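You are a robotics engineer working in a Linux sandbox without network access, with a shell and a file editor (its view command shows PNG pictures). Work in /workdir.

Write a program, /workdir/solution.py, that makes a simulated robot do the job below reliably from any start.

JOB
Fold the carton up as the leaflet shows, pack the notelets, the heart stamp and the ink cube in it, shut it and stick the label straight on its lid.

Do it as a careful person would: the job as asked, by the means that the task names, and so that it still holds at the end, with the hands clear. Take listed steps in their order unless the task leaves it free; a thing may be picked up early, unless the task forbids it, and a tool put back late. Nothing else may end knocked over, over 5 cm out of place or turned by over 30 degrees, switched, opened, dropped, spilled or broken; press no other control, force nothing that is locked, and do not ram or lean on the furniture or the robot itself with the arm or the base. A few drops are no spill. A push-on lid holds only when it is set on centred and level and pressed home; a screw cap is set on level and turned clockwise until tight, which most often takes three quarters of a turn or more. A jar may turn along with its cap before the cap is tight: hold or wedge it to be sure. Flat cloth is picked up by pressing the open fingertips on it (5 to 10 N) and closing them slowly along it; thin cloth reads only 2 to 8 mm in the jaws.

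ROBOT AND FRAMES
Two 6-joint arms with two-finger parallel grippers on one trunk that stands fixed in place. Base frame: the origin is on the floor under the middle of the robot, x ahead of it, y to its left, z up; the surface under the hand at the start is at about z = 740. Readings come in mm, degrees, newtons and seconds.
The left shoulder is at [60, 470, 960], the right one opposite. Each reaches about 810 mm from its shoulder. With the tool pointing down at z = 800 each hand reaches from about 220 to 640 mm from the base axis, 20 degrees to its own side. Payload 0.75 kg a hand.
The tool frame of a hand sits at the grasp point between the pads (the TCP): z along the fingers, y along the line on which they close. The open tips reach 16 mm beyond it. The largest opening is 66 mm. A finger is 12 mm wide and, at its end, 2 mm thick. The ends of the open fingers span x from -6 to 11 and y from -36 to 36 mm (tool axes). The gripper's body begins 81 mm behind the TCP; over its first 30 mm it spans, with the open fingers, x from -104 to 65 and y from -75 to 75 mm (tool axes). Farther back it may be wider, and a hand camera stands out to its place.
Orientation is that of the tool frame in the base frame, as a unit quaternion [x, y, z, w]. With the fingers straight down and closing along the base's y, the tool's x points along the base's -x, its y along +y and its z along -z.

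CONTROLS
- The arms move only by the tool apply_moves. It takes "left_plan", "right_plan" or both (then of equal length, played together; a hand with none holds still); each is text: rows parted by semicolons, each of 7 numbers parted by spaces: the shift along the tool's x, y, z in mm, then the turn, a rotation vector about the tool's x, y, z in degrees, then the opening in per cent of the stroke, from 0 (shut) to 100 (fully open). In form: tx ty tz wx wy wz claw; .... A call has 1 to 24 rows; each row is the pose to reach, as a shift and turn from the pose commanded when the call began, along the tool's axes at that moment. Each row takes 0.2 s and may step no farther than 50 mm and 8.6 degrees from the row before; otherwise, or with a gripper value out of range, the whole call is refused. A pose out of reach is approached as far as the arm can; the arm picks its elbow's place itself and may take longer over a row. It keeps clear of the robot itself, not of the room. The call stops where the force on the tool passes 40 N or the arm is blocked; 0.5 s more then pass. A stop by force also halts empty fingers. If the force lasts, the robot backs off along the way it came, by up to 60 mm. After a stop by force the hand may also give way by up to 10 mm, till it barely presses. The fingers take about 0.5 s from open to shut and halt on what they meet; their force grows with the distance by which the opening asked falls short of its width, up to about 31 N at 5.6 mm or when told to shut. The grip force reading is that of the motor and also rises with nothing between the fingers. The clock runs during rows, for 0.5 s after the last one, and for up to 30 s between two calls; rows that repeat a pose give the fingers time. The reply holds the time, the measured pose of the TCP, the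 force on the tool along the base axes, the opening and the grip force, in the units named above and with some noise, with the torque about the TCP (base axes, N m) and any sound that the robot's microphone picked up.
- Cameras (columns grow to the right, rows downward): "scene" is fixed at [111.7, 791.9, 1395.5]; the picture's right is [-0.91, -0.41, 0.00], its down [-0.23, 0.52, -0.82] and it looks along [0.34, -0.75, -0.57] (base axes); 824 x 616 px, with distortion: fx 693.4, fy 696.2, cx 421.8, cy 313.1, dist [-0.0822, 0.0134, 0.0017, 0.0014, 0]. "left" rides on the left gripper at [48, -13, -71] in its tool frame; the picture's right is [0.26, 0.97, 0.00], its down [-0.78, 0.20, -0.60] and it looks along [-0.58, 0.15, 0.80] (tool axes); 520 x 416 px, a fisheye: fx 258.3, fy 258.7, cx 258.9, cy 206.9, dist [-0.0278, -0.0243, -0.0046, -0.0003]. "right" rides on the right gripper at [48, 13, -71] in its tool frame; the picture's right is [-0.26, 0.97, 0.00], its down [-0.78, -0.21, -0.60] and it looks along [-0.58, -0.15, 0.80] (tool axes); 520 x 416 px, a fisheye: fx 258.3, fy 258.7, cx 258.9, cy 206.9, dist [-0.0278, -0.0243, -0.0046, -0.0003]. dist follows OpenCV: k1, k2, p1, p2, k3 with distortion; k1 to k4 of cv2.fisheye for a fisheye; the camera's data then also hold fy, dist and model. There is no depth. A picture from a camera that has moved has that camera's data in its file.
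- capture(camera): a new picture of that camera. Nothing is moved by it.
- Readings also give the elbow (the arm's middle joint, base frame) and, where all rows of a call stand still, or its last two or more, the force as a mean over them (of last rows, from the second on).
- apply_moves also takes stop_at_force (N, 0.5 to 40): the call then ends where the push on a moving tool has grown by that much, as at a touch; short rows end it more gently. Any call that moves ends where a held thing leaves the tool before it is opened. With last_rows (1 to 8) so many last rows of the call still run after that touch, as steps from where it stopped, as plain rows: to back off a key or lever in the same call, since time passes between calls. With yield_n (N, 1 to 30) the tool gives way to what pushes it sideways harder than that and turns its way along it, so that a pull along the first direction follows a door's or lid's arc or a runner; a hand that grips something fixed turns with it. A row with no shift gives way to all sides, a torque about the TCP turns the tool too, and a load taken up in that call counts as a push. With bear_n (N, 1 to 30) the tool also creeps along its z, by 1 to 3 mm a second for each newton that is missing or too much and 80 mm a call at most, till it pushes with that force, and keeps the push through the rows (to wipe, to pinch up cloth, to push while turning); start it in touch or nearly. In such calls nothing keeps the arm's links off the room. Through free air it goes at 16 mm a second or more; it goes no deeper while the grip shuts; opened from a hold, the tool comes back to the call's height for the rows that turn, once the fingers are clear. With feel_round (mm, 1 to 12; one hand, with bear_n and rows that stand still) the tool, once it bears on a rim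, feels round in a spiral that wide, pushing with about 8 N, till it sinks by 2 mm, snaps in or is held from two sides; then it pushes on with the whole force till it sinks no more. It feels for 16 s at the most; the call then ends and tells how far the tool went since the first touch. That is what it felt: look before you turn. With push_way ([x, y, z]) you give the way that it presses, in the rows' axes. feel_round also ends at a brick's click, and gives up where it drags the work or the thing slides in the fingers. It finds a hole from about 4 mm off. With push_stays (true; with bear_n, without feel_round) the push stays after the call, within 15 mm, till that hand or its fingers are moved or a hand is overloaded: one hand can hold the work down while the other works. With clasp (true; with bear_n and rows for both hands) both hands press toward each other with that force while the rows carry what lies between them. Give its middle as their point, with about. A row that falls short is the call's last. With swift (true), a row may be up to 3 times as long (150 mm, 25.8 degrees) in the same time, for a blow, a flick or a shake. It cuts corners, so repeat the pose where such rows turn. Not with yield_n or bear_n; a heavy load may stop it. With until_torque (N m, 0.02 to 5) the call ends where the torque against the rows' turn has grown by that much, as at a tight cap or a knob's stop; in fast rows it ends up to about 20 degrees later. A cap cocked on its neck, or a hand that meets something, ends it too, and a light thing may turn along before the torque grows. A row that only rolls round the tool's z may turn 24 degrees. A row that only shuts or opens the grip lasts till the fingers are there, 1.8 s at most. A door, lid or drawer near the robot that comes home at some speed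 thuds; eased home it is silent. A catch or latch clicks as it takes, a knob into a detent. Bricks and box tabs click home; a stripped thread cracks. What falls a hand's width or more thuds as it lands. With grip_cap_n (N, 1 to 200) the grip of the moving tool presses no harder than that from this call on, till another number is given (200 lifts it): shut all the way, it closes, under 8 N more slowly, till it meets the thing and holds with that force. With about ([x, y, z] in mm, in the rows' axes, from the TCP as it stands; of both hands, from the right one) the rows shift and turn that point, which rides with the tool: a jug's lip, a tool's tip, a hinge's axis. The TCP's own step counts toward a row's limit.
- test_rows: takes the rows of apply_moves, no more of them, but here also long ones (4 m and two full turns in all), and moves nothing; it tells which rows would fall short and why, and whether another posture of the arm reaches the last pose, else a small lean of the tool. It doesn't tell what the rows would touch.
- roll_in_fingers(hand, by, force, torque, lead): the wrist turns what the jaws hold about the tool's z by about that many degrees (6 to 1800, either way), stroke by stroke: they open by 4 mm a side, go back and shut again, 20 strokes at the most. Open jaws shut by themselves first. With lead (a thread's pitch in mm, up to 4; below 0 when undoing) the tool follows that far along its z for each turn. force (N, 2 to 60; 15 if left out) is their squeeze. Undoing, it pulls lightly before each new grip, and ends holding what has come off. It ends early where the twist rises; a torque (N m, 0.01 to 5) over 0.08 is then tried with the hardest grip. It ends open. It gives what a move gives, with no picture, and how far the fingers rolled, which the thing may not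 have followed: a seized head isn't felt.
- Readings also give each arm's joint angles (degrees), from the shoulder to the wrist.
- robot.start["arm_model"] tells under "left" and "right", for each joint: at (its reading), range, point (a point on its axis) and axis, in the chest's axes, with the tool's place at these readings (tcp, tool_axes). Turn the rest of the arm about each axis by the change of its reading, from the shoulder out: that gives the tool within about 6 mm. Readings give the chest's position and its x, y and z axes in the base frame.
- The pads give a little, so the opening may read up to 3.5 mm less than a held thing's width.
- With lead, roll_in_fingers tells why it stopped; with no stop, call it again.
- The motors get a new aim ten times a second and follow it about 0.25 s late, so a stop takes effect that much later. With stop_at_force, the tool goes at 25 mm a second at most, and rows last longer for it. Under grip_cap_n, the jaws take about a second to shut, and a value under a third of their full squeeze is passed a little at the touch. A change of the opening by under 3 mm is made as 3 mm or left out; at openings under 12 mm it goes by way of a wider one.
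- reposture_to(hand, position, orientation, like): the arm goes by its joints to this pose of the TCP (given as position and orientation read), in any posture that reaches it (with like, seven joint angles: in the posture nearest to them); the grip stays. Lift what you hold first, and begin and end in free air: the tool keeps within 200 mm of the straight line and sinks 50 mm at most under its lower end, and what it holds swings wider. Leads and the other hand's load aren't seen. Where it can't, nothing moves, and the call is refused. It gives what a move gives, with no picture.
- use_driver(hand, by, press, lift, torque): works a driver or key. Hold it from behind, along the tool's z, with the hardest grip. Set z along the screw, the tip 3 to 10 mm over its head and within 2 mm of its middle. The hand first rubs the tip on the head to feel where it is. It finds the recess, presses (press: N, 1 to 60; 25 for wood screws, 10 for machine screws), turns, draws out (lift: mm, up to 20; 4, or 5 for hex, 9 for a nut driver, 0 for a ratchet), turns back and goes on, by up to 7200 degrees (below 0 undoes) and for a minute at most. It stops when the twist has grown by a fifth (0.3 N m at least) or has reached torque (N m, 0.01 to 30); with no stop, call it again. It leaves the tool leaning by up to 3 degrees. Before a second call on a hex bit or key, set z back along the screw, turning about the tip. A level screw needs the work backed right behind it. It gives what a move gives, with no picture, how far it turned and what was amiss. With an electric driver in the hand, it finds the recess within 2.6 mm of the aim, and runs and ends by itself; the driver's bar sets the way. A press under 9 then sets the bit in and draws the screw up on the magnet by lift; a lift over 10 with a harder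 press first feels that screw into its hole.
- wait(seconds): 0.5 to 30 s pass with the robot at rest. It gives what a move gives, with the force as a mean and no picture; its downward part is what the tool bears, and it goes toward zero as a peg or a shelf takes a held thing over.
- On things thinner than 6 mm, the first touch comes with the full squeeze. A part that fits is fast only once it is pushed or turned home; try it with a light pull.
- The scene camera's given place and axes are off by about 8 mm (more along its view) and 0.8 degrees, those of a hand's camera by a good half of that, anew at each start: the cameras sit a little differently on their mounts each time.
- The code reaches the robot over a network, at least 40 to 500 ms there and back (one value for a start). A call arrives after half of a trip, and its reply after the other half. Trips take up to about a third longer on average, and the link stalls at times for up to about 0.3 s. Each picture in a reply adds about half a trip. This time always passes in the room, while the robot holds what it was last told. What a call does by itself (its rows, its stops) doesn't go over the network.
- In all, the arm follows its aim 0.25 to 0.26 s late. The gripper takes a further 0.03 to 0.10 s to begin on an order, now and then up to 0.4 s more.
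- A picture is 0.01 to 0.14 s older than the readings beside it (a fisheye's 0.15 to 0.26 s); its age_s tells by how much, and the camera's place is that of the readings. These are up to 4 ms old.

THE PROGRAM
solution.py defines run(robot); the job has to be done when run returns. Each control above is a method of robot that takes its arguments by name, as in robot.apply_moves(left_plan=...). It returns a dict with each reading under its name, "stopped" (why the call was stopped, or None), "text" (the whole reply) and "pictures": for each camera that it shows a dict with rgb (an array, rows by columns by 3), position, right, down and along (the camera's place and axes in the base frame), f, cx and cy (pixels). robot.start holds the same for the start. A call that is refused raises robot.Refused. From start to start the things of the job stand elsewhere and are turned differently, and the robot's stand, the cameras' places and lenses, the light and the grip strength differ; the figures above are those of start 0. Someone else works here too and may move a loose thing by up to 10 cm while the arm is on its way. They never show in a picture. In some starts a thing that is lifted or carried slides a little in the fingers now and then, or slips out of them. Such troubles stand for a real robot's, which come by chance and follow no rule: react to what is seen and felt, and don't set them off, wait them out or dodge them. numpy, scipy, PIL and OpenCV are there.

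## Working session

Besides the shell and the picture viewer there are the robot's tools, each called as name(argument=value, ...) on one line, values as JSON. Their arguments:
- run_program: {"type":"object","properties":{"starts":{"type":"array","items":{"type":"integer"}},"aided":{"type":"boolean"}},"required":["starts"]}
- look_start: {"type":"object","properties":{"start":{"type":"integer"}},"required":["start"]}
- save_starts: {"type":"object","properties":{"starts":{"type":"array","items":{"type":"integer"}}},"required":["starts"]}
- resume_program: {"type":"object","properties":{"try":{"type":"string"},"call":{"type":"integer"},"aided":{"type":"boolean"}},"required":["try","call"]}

Start 0 reads:
time: 0.0
left_position: [275.7, 87.0, 1055.5]
left_orientation: [0.002, 1.0, 0.007, -0.003]
left_ft_force: [-0.3, 0.6, -0.5]
left_moment: [0.01, -0.01, 0.02]
left_width: 65.9
left_grip_force: 0.0
left_joint angles: [60.6, 16.9, 0.0, 68.3, 0.0, 95.8, 60.4]
left_elbow: [130.9, 345.1, 1230.0]
right_position: [376.4, -235.7, 1037.1]
right_orientation: [-0.002, 1.0, -0.004, -0.006]
right_ft_force: [0.1, -0.5, -0.5]
right_moment: [0.01, -0.02, -0.01]
right_width: 65.9
right_grip_force: 0.0
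right_joint angles: [36.6, 7.3, 0.0, 85.2, 0.0, 88.4, 36.3]
right_elbow: [138.0, -412.1, 1250.0]
chest position: [-0.1, -0.0, 959.9]
chest axes: [[1.0, 0.0, 0.0], [0.0, 1.0, 0.0], [0.0, 0.0, 1.0]]
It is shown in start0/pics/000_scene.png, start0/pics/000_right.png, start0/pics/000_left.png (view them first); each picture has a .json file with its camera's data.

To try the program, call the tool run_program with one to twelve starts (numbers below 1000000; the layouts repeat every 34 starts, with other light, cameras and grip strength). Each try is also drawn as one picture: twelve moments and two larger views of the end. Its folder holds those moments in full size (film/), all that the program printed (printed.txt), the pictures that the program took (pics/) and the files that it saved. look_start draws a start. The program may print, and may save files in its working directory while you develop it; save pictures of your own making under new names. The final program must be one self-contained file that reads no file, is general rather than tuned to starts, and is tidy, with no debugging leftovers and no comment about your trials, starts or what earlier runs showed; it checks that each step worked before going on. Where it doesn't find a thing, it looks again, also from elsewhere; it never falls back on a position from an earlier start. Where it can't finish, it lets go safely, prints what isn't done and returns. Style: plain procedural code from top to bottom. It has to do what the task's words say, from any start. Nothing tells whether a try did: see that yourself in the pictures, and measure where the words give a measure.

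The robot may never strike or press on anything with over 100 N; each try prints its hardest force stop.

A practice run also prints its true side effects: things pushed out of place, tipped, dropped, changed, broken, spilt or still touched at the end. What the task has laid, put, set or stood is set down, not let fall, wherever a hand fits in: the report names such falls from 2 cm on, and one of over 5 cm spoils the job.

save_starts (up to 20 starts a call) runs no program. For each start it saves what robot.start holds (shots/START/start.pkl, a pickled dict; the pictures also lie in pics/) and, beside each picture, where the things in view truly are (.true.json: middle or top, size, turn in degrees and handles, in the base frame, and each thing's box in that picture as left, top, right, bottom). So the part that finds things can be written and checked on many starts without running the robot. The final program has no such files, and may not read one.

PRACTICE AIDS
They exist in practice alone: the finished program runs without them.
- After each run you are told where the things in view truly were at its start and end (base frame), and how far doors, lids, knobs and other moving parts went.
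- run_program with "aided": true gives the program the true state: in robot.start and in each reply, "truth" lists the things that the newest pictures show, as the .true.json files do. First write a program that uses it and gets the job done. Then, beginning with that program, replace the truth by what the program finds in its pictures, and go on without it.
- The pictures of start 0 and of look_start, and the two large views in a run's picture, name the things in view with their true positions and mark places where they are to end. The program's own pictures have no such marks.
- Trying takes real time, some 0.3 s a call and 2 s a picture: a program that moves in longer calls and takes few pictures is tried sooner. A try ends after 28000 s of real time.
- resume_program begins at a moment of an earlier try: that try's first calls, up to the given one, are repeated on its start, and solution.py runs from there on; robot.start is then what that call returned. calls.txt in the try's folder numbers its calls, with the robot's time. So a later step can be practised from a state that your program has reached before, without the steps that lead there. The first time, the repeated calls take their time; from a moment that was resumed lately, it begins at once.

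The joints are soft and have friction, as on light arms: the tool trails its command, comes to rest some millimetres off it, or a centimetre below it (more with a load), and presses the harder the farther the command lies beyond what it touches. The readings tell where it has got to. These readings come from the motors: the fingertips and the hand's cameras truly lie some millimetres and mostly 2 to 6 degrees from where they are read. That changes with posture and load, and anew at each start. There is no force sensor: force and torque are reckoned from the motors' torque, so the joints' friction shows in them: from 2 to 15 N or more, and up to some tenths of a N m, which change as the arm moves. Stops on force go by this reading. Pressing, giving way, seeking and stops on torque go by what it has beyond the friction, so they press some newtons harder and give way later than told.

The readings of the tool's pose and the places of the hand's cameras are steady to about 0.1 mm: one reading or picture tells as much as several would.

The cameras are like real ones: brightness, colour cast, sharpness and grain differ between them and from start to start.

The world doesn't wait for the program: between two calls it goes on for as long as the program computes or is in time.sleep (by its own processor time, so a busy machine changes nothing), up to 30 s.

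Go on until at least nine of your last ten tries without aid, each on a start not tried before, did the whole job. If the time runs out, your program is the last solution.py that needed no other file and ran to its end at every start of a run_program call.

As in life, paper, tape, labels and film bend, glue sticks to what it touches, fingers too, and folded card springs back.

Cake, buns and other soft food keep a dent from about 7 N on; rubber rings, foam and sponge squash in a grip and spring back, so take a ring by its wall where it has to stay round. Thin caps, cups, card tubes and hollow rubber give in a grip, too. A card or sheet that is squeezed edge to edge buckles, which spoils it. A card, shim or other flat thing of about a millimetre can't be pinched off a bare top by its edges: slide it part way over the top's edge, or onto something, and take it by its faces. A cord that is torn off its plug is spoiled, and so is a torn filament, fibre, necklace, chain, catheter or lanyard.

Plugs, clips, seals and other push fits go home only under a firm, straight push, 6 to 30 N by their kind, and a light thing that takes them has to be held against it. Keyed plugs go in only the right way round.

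```bash
cd /workdir; ls -laR . | head -50; cat start0/pics/*.json; nproc; python3 -V
```

```text
.:
total 16
drwxr-xr-x  4 agent agent 4096 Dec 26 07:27 .
drwxr-xr-x 22 root  root  4096 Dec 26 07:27 ..
drwxr-xr-x  2 agent agent 4096 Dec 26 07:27 pics
drwxr-xr-x  3 agent agent 4096 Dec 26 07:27 start0

./pics:
total 8
drwxr-xr-x 2 agent agent 4096 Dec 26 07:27 .
drwxr-xr-x 4 agent agent 4096 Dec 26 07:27 ..

./start0:
total 12
drwxr-xr-x 3 agent agent 4096 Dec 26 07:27 .
drwxr-xr-x 4 agent agent 4096 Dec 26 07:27 ..
drwxr-xr-x 2 agent agent 4096 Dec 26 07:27 pics

./start0/pics:
total 1372
drwxr-xr-x 2 agent agent   4096 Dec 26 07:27 .
drwxr-xr-x 3 agent agent   4096 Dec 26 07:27 ..
-rw-r--r-- 1 agent agent    272 Jan  1  1970 000_left.json
-rw-r--r-- 1 agent agent 346054 Jan  1  1970 000_left.png
-rw-r--r-- 1 agent agent    278 Jan  1  1970 000_right.json
-rw-r--r-- 1 agent agent 324865 Jan  1  1970 000_right.png
-rw-r--r-- 1 agent agent    273 Jan  1  1970 000_scene.json
-rw-r--r-- 1 agent agent 707949 Jan  1  1970 000_scene.png
{"position": [228.9, 73.8, 1125.6], "right": [-0.2528, 0.9675, 0.0147], "down": [0.78, 0.1948, 0.5949], "along": [0.5726, 0.1617, -0.8037], "f": 258.3, "cx": 258.9, "cy": 206.9, "fy": 258.7, "dist": [-0.0278, -0.0243, -0.0046, -0.0003], "model": "fisheye", "age_s": 0.241}{"position": [329.1, -223.0, 1108.1], "right": [0.2529, 0.9674, -0.0128], "down": [0.7826, -0.1968, 0.5905], "along": [0.5688, -0.1594, -0.8069], "f": 258.3, "cx": 258.9, "cy": 206.9, "fy": 258.7, "dist": [-0.0278, -0.0243, -0.0046, -0.0003], "model": "fisheye", "age_s": 0.218}{"position": [111.7, 791.9, 1395.5], "right": [-0.9134, -0.407, 0.0], "down": [-0.2311, 0.5187, -0.8231], "along": [0.335, -0.7519, -0.5678], "f": 693.4, "cx": 421.8, "cy": 313.1, "fy": 696.2, "dist": [-0.0822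, 0.0134, 0.0017, 0.0014, 0], "model": "radial", "age_s": 0.092}2
Python 3.13.15
```

View /workdir/start0/pics/000_scene.png

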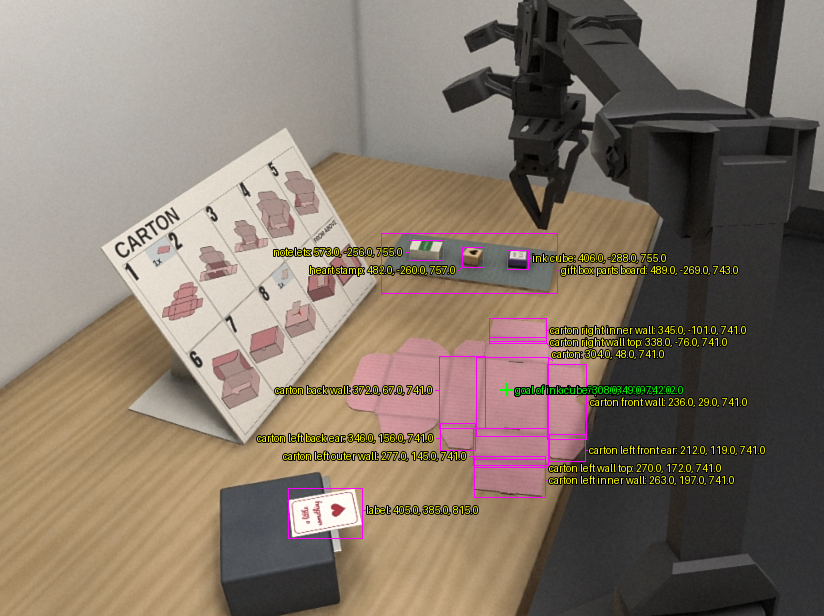

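View /workdir/start0/pics/000_right.png

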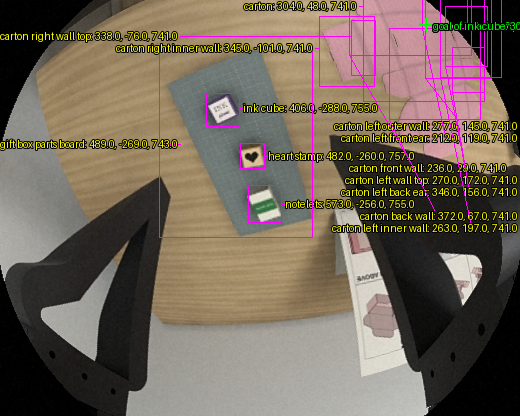

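View /workdir/start0/pics/000_left.png

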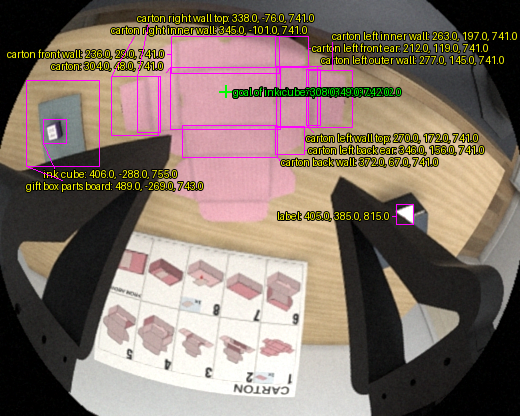

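save_starts(starts=[0,1,2,3,4,5,6,7,8,9,10,11,12,13,14,15,16,17,18,19])

```text
shots/0: start.pkl, pics/000_scene.true.json, pics/000_right.true.json, pics/000_left.true.json
shots/1: start.pkl, pics/000_scene.true.json, pics/000_right.true.json, pics/000_left.true.json
shots/2: start.pkl, pics/000_scene.true.json, pics/000_right.true.json, pics/000_left.true.json
shots/3: start.pkl, pics/000_scene.true.json, pics/000_right.true.json, pics/000_left.true.json
shots/4: start.pkl, pics/000_scene.true.json, pics/000_right.true.json, pics/000_left.true.json
shots/5: start.pkl, pics/000_scene.true.json, pics/000_right.true.json, pics/000_left.true.json
shots/6: start.pkl, pics/000_scene.true.json, pics/000_right.true.json, pics/000_left.true.json
shots/7: start.pkl, pics/000_scene.true.json, pics/000_right.true.json, pics/000_left.true.json
shots/8: start.pkl, pics/000_scene.true.json, pics/000_right.true.json, pics/000_left.true.json
shots/9: start.pkl, pics/000_scene.true.json, pics/000_right.true.json, pics/000_left.true.json
shots/10: start.pkl, pics/000_scene.true.json, pics/000_right.true.json, pics/000_left.true.json
shots/11: start.pkl, pics/000_scene.true.json, pics/000_right.true.json, pics/000_left.true.json
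shots/12: start.pkl, pics/000_scene.true.json, pics/000_right.true.json, pics/000_left.true.json
shots/13: start.pkl, pics/000_scene.true.json, pics/000_right.true.json, pics/000_left.true.json
shots/14: start.pkl, pics/000_scene.true.json, pics/000_right.true.json, pics/000_left.true.json
shots/15: start.pkl, pics/000_scene.true.json, pics/000_right.true.json, pics/000_left.true.json
shots/16: start.pkl, pics/000_scene.true.json, pics/000_right.true.json, pics/000_left.true.json
shots/17: start.pkl, pics/000_scene.true.json, pics/000_right.true.json, pics/000_left.true.json
shots/18: start.pkl, pics/000_scene.true.json, pics/000_right.true.json, pics/000_left.true.json
shots/19: start.pkl, pics/000_scene.true.json, pics/000_right.true.json, pics/000_left.true.json
```

save_starts(starts=[20,21,22,23,24,25,26,27,28,29,30,31,32,33])

```text
shots/20: start.pkl, pics/000_scene.true.json, pics/000_right.true.json, pics/000_left.true.json
shots/21: start.pkl, pics/000_scene.true.json, pics/000_right.true.json, pics/000_left.true.json
shots/22: start.pkl, pics/000_scene.true.json, pics/000_right.true.json, pics/000_left.true.json
shots/23: start.pkl, pics/000_scene.true.json, pics/000_right.true.json, pics/000_left.true.json
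shots/24: start.pkl, pics/000_scene.true.json, pics/000_right.true.json, pics/000_left.true.json
shots/25: start.pkl, pics/000_scene.true.json, pics/000_right.true.json, pics/000_left.true.json
shots/26: start.pkl, pics/000_scene.true.json, pics/000_right.true.json, pics/000_left.true.json
shots/27: start.pkl, pics/000_scene.true.json, pics/000_right.true.json, pics/000_left.true.json
shots/28: start.pkl, pics/000_scene.true.json, pics/000_right.true.json, pics/000_left.true.json
shots/29: start.pkl, pics/000_scene.true.json, pics/000_right.true.json, pics/000_left.true.json
shots/30: start.pkl, pics/000_scene.true.json, pics/000_right.true.json, pics/000_left.true.json
shots/31: start.pkl, pics/000_scene.true.json, pics/000_right.true.json, pics/000_left.true.json
shots/32: start.pkl, pics/000_scene.true.json, pics/000_right.true.json, pics/000_left.true.json
shots/33: start.pkl, pics/000_scene.true.json, pics/000_right.true.json, pics/000_left.true.json
```

```bash
cd /workdir; ls -R shots/0; cat shots/0/pics/000_scene.true.json; python3 -c "
import pickle
d=pickle.load(open('shots/0/start.pkl','rb'))
for k,v in d.items():
    if k=='pictures':
        for c,p in v.items(): print(c,{a:(b if a!='rgb' else b.shape) for a,b in p.items()})
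    else: print(k,v)
"
```

```text
shots/0:
pics
start.pkl

shots/0/pics:
000_left.json
000_left.png
000_left.true.json
000_right.json
000_right.png
000_right.true.json
000_scene.json
000_scene.png
000_scene.true.json
{"time_s": 0.0, "things": [{"name": "carton", "centre": [304.0, 48.0, 741.0], "size": [151.0, 92.0, 2.0], "yaw": -75.0, "tilt": 0, "foot_top_z": [740.0, 742.0], "box": [476, 357, 548, 436]}, {"name": "notelets", "centre": [573.0, -256.0, 755.0], "size": [36.0, 56.0, 18.0], "yaw": 103.0, "tilt": 0, "foot_top_z": [746.0, 764.0], "box": [409, 240, 443, 260]}, {"name": "carton inside", "top": [308.0, 49.0, 742.0], "size": [112.0, 66.0], "yaw": -75.0}, {"name": "heart stamp", "centre": [482.0, -260.0, 757.0], "size": [30.0, 30.0, 22.0], "yaw": 92.0, "tilt": 0, "foot_top_z": [746.0, 768.0], "box": [462, 247, 483, 267]}, {"name": "ink cube", "centre": [406.0, -288.0, 755.0], "size": [34.0, 34.0, 19.0], "yaw": 105.0, "tilt": 0, "foot_top_z": [746.0, 765.0], "box": [507, 250, 528, 269]}, {"name": "label", "centre": [405.0, 385.0, 815.0], "size": [48.0, 70.0, 0.0], "yaw": -53.0, "tilt": 0, "foot_top_z": [815.0, 816.0], "box": [288, 488, 362, 538]}, {"name": "gift box parts board", "centre": [489.0, -269.0, 743.0], "size": [140.0, 300.0, 6.0], "yaw": 99.0, "tilt": 0, "foot_top_z": [740.0, 746.0], "box": [381, 233, 557, 293]}, {"name": "carton left outer wall", "centre": [277.0, 145.0, 741.0], "moves": "turns", "axis": [0.96, 0.27, 0.0], "pivot": [284.0, 121.0, 741.0], "now": -0.0, "shut_open": [90.0, 0.0], "box": [473, 428, 548, 465]}, {"name": "carton left front ear", "centre": [212.0, 119.0, 741.0], "handles": [[212.0, 134.0, 741.0]], "moves": "turns", "axis": [0.96, 0.27, 0.0], "pivot": [215.0, 100.0, 741.0], "now": -0.0, "shut_open": [90.0, 0.0], "box": [549, 434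, 585, 461]}, {"name": "carton front wall", "centre": [236.0, 29.0, 741.0], "moves": "turns", "axis": [-0.27, 0.96, 0.0], "pivot": [260.0, 36.0, 741.0], "now": 0.0, "shut_open": [90.0, 0.0], "box": [547, 364, 586, 439]}, {"name": "carton right inner wall", "centre": [345.0, -101.0, 741.0], "handles": [[350.0, -118.0, 741.0]], "moves": "turns", "axis": [-0.96, -0.27, 0.0], "pivot": [339.0, -78.0, 741.0], "now": -0.0, "shut_open": [90.0, 0.0], "box": [489, 318, 546, 341]}, {"name": "carton left wall top", "centre": [270.0, 172.0, 741.0], "moves": "turns", "axis": [0.96, 0.27, 0.0], "pivot": [270.0, 169.0, 741.0], "now": -0.0, "shut_open": [90.0, 0.0], "box": [474, 456, 545, 467]}, {"name": "carton left back ear", "centre": [346.0, 156.0, 741.0], "handles": [[339.0, 169.0, 741.0]], "moves": "turns", "axis": [0.96, 0.27, 0.0], "pivot": [353.0, 138.0, 741.0], "now": 0.0, "shut_open": [90.0, 0.0], "box": [440, 423, 475, 450]}, {"name": "carton back wall", "centre": [372.0, 67.0, 741.0], "moves": "turns", "axis": [0.27, -0.96, 0.0], "pivot": [348.0, 60.0, 741.0], "now": -0.0, "shut_open": [90.0, 0.0], "box": [439, 356, 485, 428]}, {"name": "carton left inner wall", "centre": [263.0, 197.0, 741.0], "handles": [[258.0, 214.0, 741.0]], "moves": "turns", "axis": [0.96, 0.27, 0.0], "pivot": [269.0, 174.0, 741.0], "now": -0.0, "shut_open": [90.0, 0.0], "box": [474, 459, 545, 497]}, {"name": "carton right wall top", "centre": [338.0, -76.0, 741.0], "moves": "turns", "axis": [-0.96, -0.27, 0.0], "pivot": [337.0, -73.0, 741.0], "now": -0.0, "shut_open": [90.0, 0.0], "box": [489, 337, 546, 343]}]}stopped None
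text time: 0.0
left_position: [275.7, 87.0, 1055.5]
left_orientation: [0.002, 1.0, 0.007, -0.003]
left_ft_force: [-0.3, 0.6, -0.5]
left_moment: [0.01, -0.01, 0.02]
left_width: 65.9
left_grip_force: 0.0
left_joint angles: [60.6, 16.9, 0.0, 68.3, 0.0, 95.8, 60.4]
left_elbow: [130.9, 345.1, 1230.0]
right_position: [376.4, -235.7, 1037.1]
right_orientation: [-0.002, 1.0, -0.004, -0.006]
right_ft_force: [0.1, -0.5, -0.5]
right_moment: [0.01, -0.02, -0.01]
right_width: 65.9
right_grip_force: 0.0
right_joint angles: [36.6, 7.3, 0.0, 85.2, 0.0, 88.4, 36.3]
right_elbow: [138.0, -412.1, 1250.0]
chest position: [-0.1, -0.0, 959.9]
chest axes: [[1.0, 0.0, 0.0], [0.0, 1.0, 0.0], [0.0, 0.0, 1.0]]
time 0.0
left_position [275.7, 87.0, 1055.5]
left_orientation [0.002, 1.0, 0.007, -0.003]
left_ft_force [-0.3, 0.6, -0.5]
left_moment [0.01, -0.01, 0.02]
left_width 65.9
left_grip_force 0.0
left_joint angles [60.6, 16.9, 0.0, 68.3, 0.0, 95.8, 60.4]
left_elbow [130.9, 345.1, 1230.0]
right_position [376.4, -235.7, 1037.1]
right_orientation [-0.002, 1.0, -0.004, -0.006]
right_ft_force [0.1, -0.5, -0.5]
right_moment [0.01, -0.02, -0.01]
right_width 65.9
right_grip_force 0.0
right_joint angles [36.6, 7.3, 0.0, 85.2, 0.0, 88.4, 36.3]
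right_elbow [138.0, -412.1, 1250.0]
chest position [-0.1, -0.0, 959.9]
chest axes [[1.0, 0.0, 0.0], [0.0, 1.0, 0.0], [0.0, 0.0, 1.0]]
scene {'position': array([ 111.7,  791.9, 1395.5]), 'right': array([-0.9134, -0.407 ,  0.    ]), 'down': array([-0.2311,  0.5187, -0.8231]), 'along': array([ 0.335 , -0.7519, -0.5678]), 'f': 693.4, 'cx': 421.8, 'cy': 313.1, 'fy': 696.2, 'dist': array([-0.0822,  0.0134,  0.0017,  0.0014,  0.    ]), 'model': 'radial', 'age_s': 0.092, 'rgb': (616, 824, 3)}
right {'position': array([ 329.1, -223. , 1108.1]), 'right': array([ 0.2529,  0.9674, -0.0128]), 'down': array([ 0.7826, -0.1968,  0.5905]), 'along': array([ 0.5688, -0.1594, -0.8069]), 'f': 258.3, 'cx': 258.9, 'cy': 206.9, 'fy': 258.7, 'dist': array([-0.0278, -0.0243, -0.0046, -0.0003]), 'model': 'fisheye', 'age_s': 0.218, 'rgb': (416, 520, 3)}
left {'position': array([ 228.9,   73.8, 1125.6]), 'right': array([-0.2528,  0.9675,  0.0147]), 'down': array([0.78  , 0.1948, 0.5949]), 'along': array([ 0.5726,  0.1617, -0.8037]), 'f': 258.3, 'cx': 258.9, 'cy': 206.9, 'fy': 258.7, 'dist': array([-0.0278, -0.0243, -0.0046, -0.0003]), 'model': 'fisheye', 'age_s': 0.241, 'rgb': (416, 520, 3)}
arm_model {'left': {'at': [60.64, 16.85, 0.0, 68.32, -0.03, 95.78, 60.39], 'range': [[-175.0, 175.0], [-104.0, 70.0], [0.0, 0.0], [2.0, 178.0], [-175.0, 175.0], [-105.0, 126.0], [-175.0, 175.0]], 'point': [[60.0, 470.0, -48.0], [60.0, 470.0, 0.0], [60.0, 470.0, 0.0], [130.6, 344.5, 269.9], [228.3, 170.8, 286.7], [277.2, 84.0, 295.1], [276.3, 85.5, 190.4]], 'axis': [[0.0, 0.0, -1.0], [0.8716, 0.4903, 0.0], [0.0, 0.0, 0.0], [0.8716, 0.4903, 0.0], [-0.4886, 0.8685, -0.0841], [0.8715, 0.4903, 0.0005], [0.0077, -0.0148, 0.9999]], 'slides': [False, False, False, False, False, False, False], 'tcp': [275.7, 86.9, 95.4],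 'tool_axes': [[-1.0, 0.0035, 0.007], [0.0036, 0.9999, 0.0147], [-0.0069, 0.0148, -0.9999]]}, 'right': {'at': [36.55, 7.3, 0.0, 85.22, -0.02, 88.38, 36.35], 'range': [[-175.0, 175.0], [-104.0, 70.0], [0.0, 0.0], [2.0, 178.0], [-175.0, 175.0], [-105.0, 126.0], [-175.0, 175.0]], 'point': [[60.0, -470.0, -48.1], [60.0, -470.0, 0.0], [60.0, -470.0, 0.0], [138.1, -412.1, 290.0], [298.6, -293.1, 281.2], [378.8, -233.6, 276.8], [377.5, -234.6, 172.1]], 'axis': [[0.0, 0.0, 1.0], [-0.5956, 0.8033, 0.0], [0.0, 0.0, 0.0], [-0.5956, 0.8033, 0.0], [0.8025, 0.595, -0.0439], [-0.5956, 0.8033, -0.0003], [-0.0123, -0.0095, -0.9999]], 'slides': [False, False, False, False, False, False, False], 'tcp': [376.4, -235.5, 77.1], 'tool_axes': [[-0.9999, -0.0028, 0.0116], [-0.0029, 1.0, -0.0095], [-0.0115, -0.0095, -0.9999]]}}
```

```bash
cd /workdir; python3 -c "
from PIL import Image
ims=[Image.open(f'shots/{i}/pics/000_scene.png') for i in range(34)]
for k in range(3):
    W=Image.new('RGB',(412*4,308*3))
    for j,im in enumerate(ims[k*12:(k+1)*12]):
        W.paste(im.resize((412,308)),((j%4)*412,(j//4)*308))
    W.save(f'/tmp/sheet{k}.png')
im=Image.open('shots/0/pics/000_scene.png').crop((90,110,400,460)).resize((1240,1400),Image.LANCZOS);im.save('/tmp/leaf.png')
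"
python3 -c "
import json,glob
for i in range(34):
    T={}
    for c in ['scene','left','right']:
        for t in json.load(open(f'/workdir/shots/{i}/pics/000_{c}.true.json'))['things']: T[t['name']]=t
    s=f'{i}: '
    for n in ['carton','label','notelets','heart stamp','ink cube']:
        if n in T: s+=f'{n[:5]} {[int(x) for x in T[n][\"centre\"]]} {[int(x) for x in T[n][\"size\"]]} {T[n][\"yaw\"]:.0f} | '
    print(s)
    o=set(T)-{'carton','label','notelets','heart stamp','ink cube'}
    print('    ',[x for x in o if not x.startswith('carton')])
"
```

```text
0: carto [304, 48, 741] [151, 92, 2] -75 | label [405, 385, 815] [48, 70, 0] -53 | notel [573, -256, 755] [36, 56, 18] 103 | heart [482, -260, 757] [30, 30, 22] 92 | ink c [406, -288, 755] [34, 34, 19] 105 | 
     ['gift box parts board']
1: carto [343, -11, 741] [151, 92, 2] -101 | label [391, 384, 815] [48, 70, 0] -68 | notel [610, -423, 755] [36, 56, 18] 49 | heart [553, -353, 757] [30, 30, 22] 38 | ink c [486, -307, 755] [34, 34, 19] 51 | 
     []
2: carto [336, 22, 741] [151, 92, 2] -76 | label [336, 293, 815] [48, 70, 0] -118 | notel [473, -409, 755] [36, 56, 18] 94 | heart [383, -399, 757] [30, 30, 22] 83 | ink c [303, -415, 755] [34, 34, 19] 96 | 
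     []
3: carto [303, -58, 741] [151, 92, 2] -113 | label [349, 261, 815] [48, 70, 0] -70 | notel [409, -346, 755] [36, 56, 18] -75 | heart [499, -338, 757] [30, 30, 22] -86 | ink c [575, -308, 755] [34, 34, 19] -73 | 
     ['label feeder']
4: carto [390, 46, 741] [151, 92, 2] -122 | label [399, 310, 815] [48, 70, 0] -108 | notel [422, -428, 755] [36, 56, 18] -66 | heart [510, -407, 757] [30, 30, 22] -77 | ink c [581, -366, 755] [34, 34, 19] -64 | 
     ['gift box parts board']
5: carto [313, -90, 741] [151, 92, 2] -58 | label [315, 208, 815] [48, 70, 0] -99 | notel [290, -366, 755] [36, 56, 18] -97 | heart [376, -393, 757] [30, 30, 22] -108 | ink c [458, -393, 755] [34, 34, 19] -95 | 
     ['gift box parts board']
6: carto [322, 152, 741] [151, 92, 2] -78 | label [357, 411, 815] [48, 70, 0] -53 | notel [439, -303, 755] [36, 56, 18] 73 | heart [359, -261, 757] [30, 30, 22] 62 | ink c [279, -245, 755] [34, 34, 19] 75 | 
     []
7: carto [284, 89, 741] [151, 92, 2] -101 | label [342, 361, 815] [48, 70, 0] -101 | notel [341, -352, 755] [36, 56, 18] -62 | heart [427, -325, 757] [30, 30, 22] -73 | ink c [495, -279, 755] [34, 34, 19] -60 | 
     ['gift box parts board']
8: carto [312, -17, 741] [151, 92, 2] -61 | label [384, 374, 815] [48, 70, 0] -121 | notel [337, -389, 755] [36, 56, 18] -8 | heart [365, -303, 758] [30, 30, 22] -19 | ink c [367, -222, 757] [34, 34, 19] -6 | 
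     ['gift box parts board']
9: carto [418, -133, 741] [151, 92, 2] -114 | label [411, 299, 815] [48, 70, 0] -76 | notel [434, -346, 757] [36, 56, 18] 179 | heart [416, -435, 758] [30, 30, 22] 168 | ink c [424, -516, 756] [34, 34, 19] -179 | 
     ['gift box parts board']
10: carto [375, -50, 741] [151, 92, 2] -90 | label [340, 271, 815] [48, 70, 0] -97 | notel [627, -428, 755] [36, 56, 18] 79 | heart [543, -394, 757] [30, 30, 22] 68 | ink c [462, -387, 755] [34, 34, 19] 81 | 
     []
11: carto [362, 33, 741] [151, 92, 2] -90 | label [378, 384, 815] [48, 70, 0] -123 | notel [407, -319, 755] [36, 56, 18] -87 | heart [497, -330, 757] [30, 30, 22] -98 | ink c [577, -316, 755] [34, 34, 19] -85 | 
     []
12: carto [387, -72, 741] [151, 92, 2] -87 | label [337, 250, 815] [48, 70, 0] -62 | notel [373, -398, 755] [36, 56, 18] -153 | heart [399, -484, 757] [30, 30, 22] -164 | ink c [444, -552, 755] [34, 34, 19] -151 | 
     []
13: carto [366, -27, 741] [151, 92, 2] -68 | label [346, 416, 815] [48, 70, 0] -120 | notel [302, -222, 757] [36, 56, 18] -169 | heart [303, -312, 758] [30, 30, 22] -180 | ink c [328, -389, 756] [34, 34, 19] -167 | 
     ['gift box parts board']
14: carto [353, -37, 741] [151, 92, 2] -92 | label [391, 210, 815] [48, 70, 0] -79 | notel [484, -408, 755] [36, 56, 18] 128 | heart [404, -450, 757] [30, 30, 22] 117 | ink c [346, -507, 755] [34, 34, 19] 130 | 
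     []
15: carto [310, 68, 741] [151, 92, 2] -104 | label [378, 290, 815] [48, 70, 0] -54 | notel [317, -225, 755] [36, 56, 18] -92 | heart [405, -245, 757] [30, 30, 22] -103 | ink c [486, -238, 755] [34, 34, 19] -90 | 
     ['label feeder']
16: carto [351, 64, 741] [151, 92, 2] -72 | label [341, 370, 815] [48, 70, 0] -66 | notel [301, -247, 755] [36, 56, 18] -90 | heart [390, -264, 757] [30, 30, 22] -101 | ink c [471, -255, 755] [34, 34, 19] -88 | 
     ['gift box parts board']
17: carto [330, -12, 741] [151, 92, 2] -121 | label [290, 323, 815] [48, 70, 0] -88 | notel [322, -383, 755] [36, 56, 18] -81 | heart [412, -386, 757] [30, 30, 22] -92 | ink c [491, -365, 755] [34, 34, 19] -79 | 
     ['gift box parts board']
18: carto [399, 33, 741] [151, 92, 2] -63 | label [427, 368, 815] [48, 70, 0] -75 | notel [564, -333, 755] [36, 56, 18] 11 | heart [562, -243, 758] [30, 30, 22] 0 | ink c [537, -166, 757] [34, 34, 19] 13 | 
     []
19: carto [275, 44, 741] [151, 92, 2] -113 | label [349, 287, 815] [48, 70, 0] -120 | notel [408, -317, 755] [36, 56, 18] 140 | heart [338, -374, 757] [30, 30, 22] 129 | ink c [292, -442, 755] [34, 34, 19] 142 | 
     ['gift box parts board']
20: carto [321, -171, 741] [151, 92, 2] -112 | label [347, 222, 815] [48, 70, 0] -104 | notel [500, -455, 755] [36, 56, 18] 116 | heart [412, -479, 757] [30, 30, 22] 105 | ink c [344, -523, 755] [34, 34, 19] 118 | 
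     []
21: carto [347, 53, 741] [151, 92, 2] -103 | label [438, 456, 815] [48, 70, 0] -95 | notel [422, -402, 755] [36, 56, 18] -22 | heart [470, -325, 757] [30, 30, 22] -33 | ink c [492, -247, 755] [34, 34, 19] -20 | 
     []
22: carto [246, -97, 741] [151, 92, 2] -100 | label [311, 179, 815] [48, 70, 0] -79 | notel [285, -417, 755] [36, 56, 18] -120 | heart [353, -476, 757] [30, 30, 22] -131 | ink c [428, -509, 755] [34, 34, 19] -118 | 
     ['gift box parts board']
23: carto [319, 20, 741] [151, 92, 2] -100 | label [296, 391, 815] [48, 70, 0] -77 | notel [369, -329, 755] [36, 56, 18] -101 | heart [454, -362, 757] [30, 30, 22] -112 | ink c [535, -368, 755] [34, 34, 19] -99 | 
     []
24: carto [416, -32, 741] [151, 92, 2] -114 | label [427, 351, 815] [48, 70, 0] -114 | notel [508, -286, 755] [36, 56, 18] 173 | heart [481, -373, 757] [30, 30, 22] 162 | ink c [481, -454, 755] [34, 34, 19] 175 | 
     ['gift box parts board']
25: carto [361, 59, 741] [151, 92, 2] -99 | label [430, 328, 815] [48, 70, 0] -79 | notel [378, -291, 755] [36, 56, 18] -76 | heart [468, -285, 757] [30, 30, 22] -87 | ink c [544, -256, 755] [34, 34, 19] -74 | 
     ['gift box parts board']
26: carto [403, 61, 741] [151, 92, 2] -115 | label [477, 402, 815] [48, 70, 0] -92 | notel [562, -296, 755] [36, 56, 18] -90 | heart [651, -312, 757] [30, 30, 22] -101 | ink c [732, -303, 755] [34, 34, 19] -88 | 
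     []
27: carto [319, -16, 741] [151, 92, 2] -95 | label [325, 280, 815] [48, 70, 0] -103 | notel [455, -362, 755] [36, 56, 18] 137 | heart [382, -417, 757] [30, 30, 22] 126 | ink c [335, -483, 755] [34, 34, 19] 139 | 
     []
28: carto [359, 87, 741] [151, 92, 2] -92 | label [383, 363, 815] [48, 70, 0] -93 | notel [430, -310, 755] [36, 56, 18] -59 | heart [514, -278, 757] [30, 30, 22] -70 | ink c [579, -228, 755] [34, 34, 19] -57 | 
     []
29: carto [436, -126, 741] [151, 92, 2] -106 | label [441, 240, 815] [48, 70, 0] -77 | notel [468, -461, 755] [36, 56, 18] -84 | heart [558, -468, 757] [30, 30, 22] -95 | ink c [637, -450, 755] [34, 34, 19] -82 | 
     ['gift box parts board']
30: carto [259, 106, 741] [151, 92, 2] -78 | label [345, 430, 815] [48, 70, 0] -100 | notel [563, -322, 755] [36, 56, 18] 78 | heart [479, -287, 757] [30, 30, 22] 67 | ink c [398, -280, 755] [34, 34, 19] 80 | 
     []
31: carto [363, 65, 741] [151, 92, 2] -106 | label [402, 399, 815] [48, 70, 0] -60 | notel [319, -192, 756] [36, 56, 18] -67 | heart [408, -172, 758] [30, 30, 22] -78 | ink c [478, -131, 757] [34, 34, 19] -65 | 
     []
32: carto [341, 63, 741] [151, 92, 2] -100 | label [363, 347, 815] [48, 70, 0] -97 | notel [334, -409, 755] [36, 56, 18] -51 | heart [414, -365, 757] [30, 30, 22] -62 | ink c [470, -307, 755] [34, 34, 19] -49 | 
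     []
33: carto [330, -121, 741] [151, 92, 2] -61 | label [300, 298, 815] [48, 70, 0] -71 | notel [442, -373, 755] [36, 56, 18] 109 | heart [352, -387, 757] [30, 30, 22] 98 | ink c [279, -423, 755] [34, 34, 19] 111 | 
     ['gift box parts board']
```

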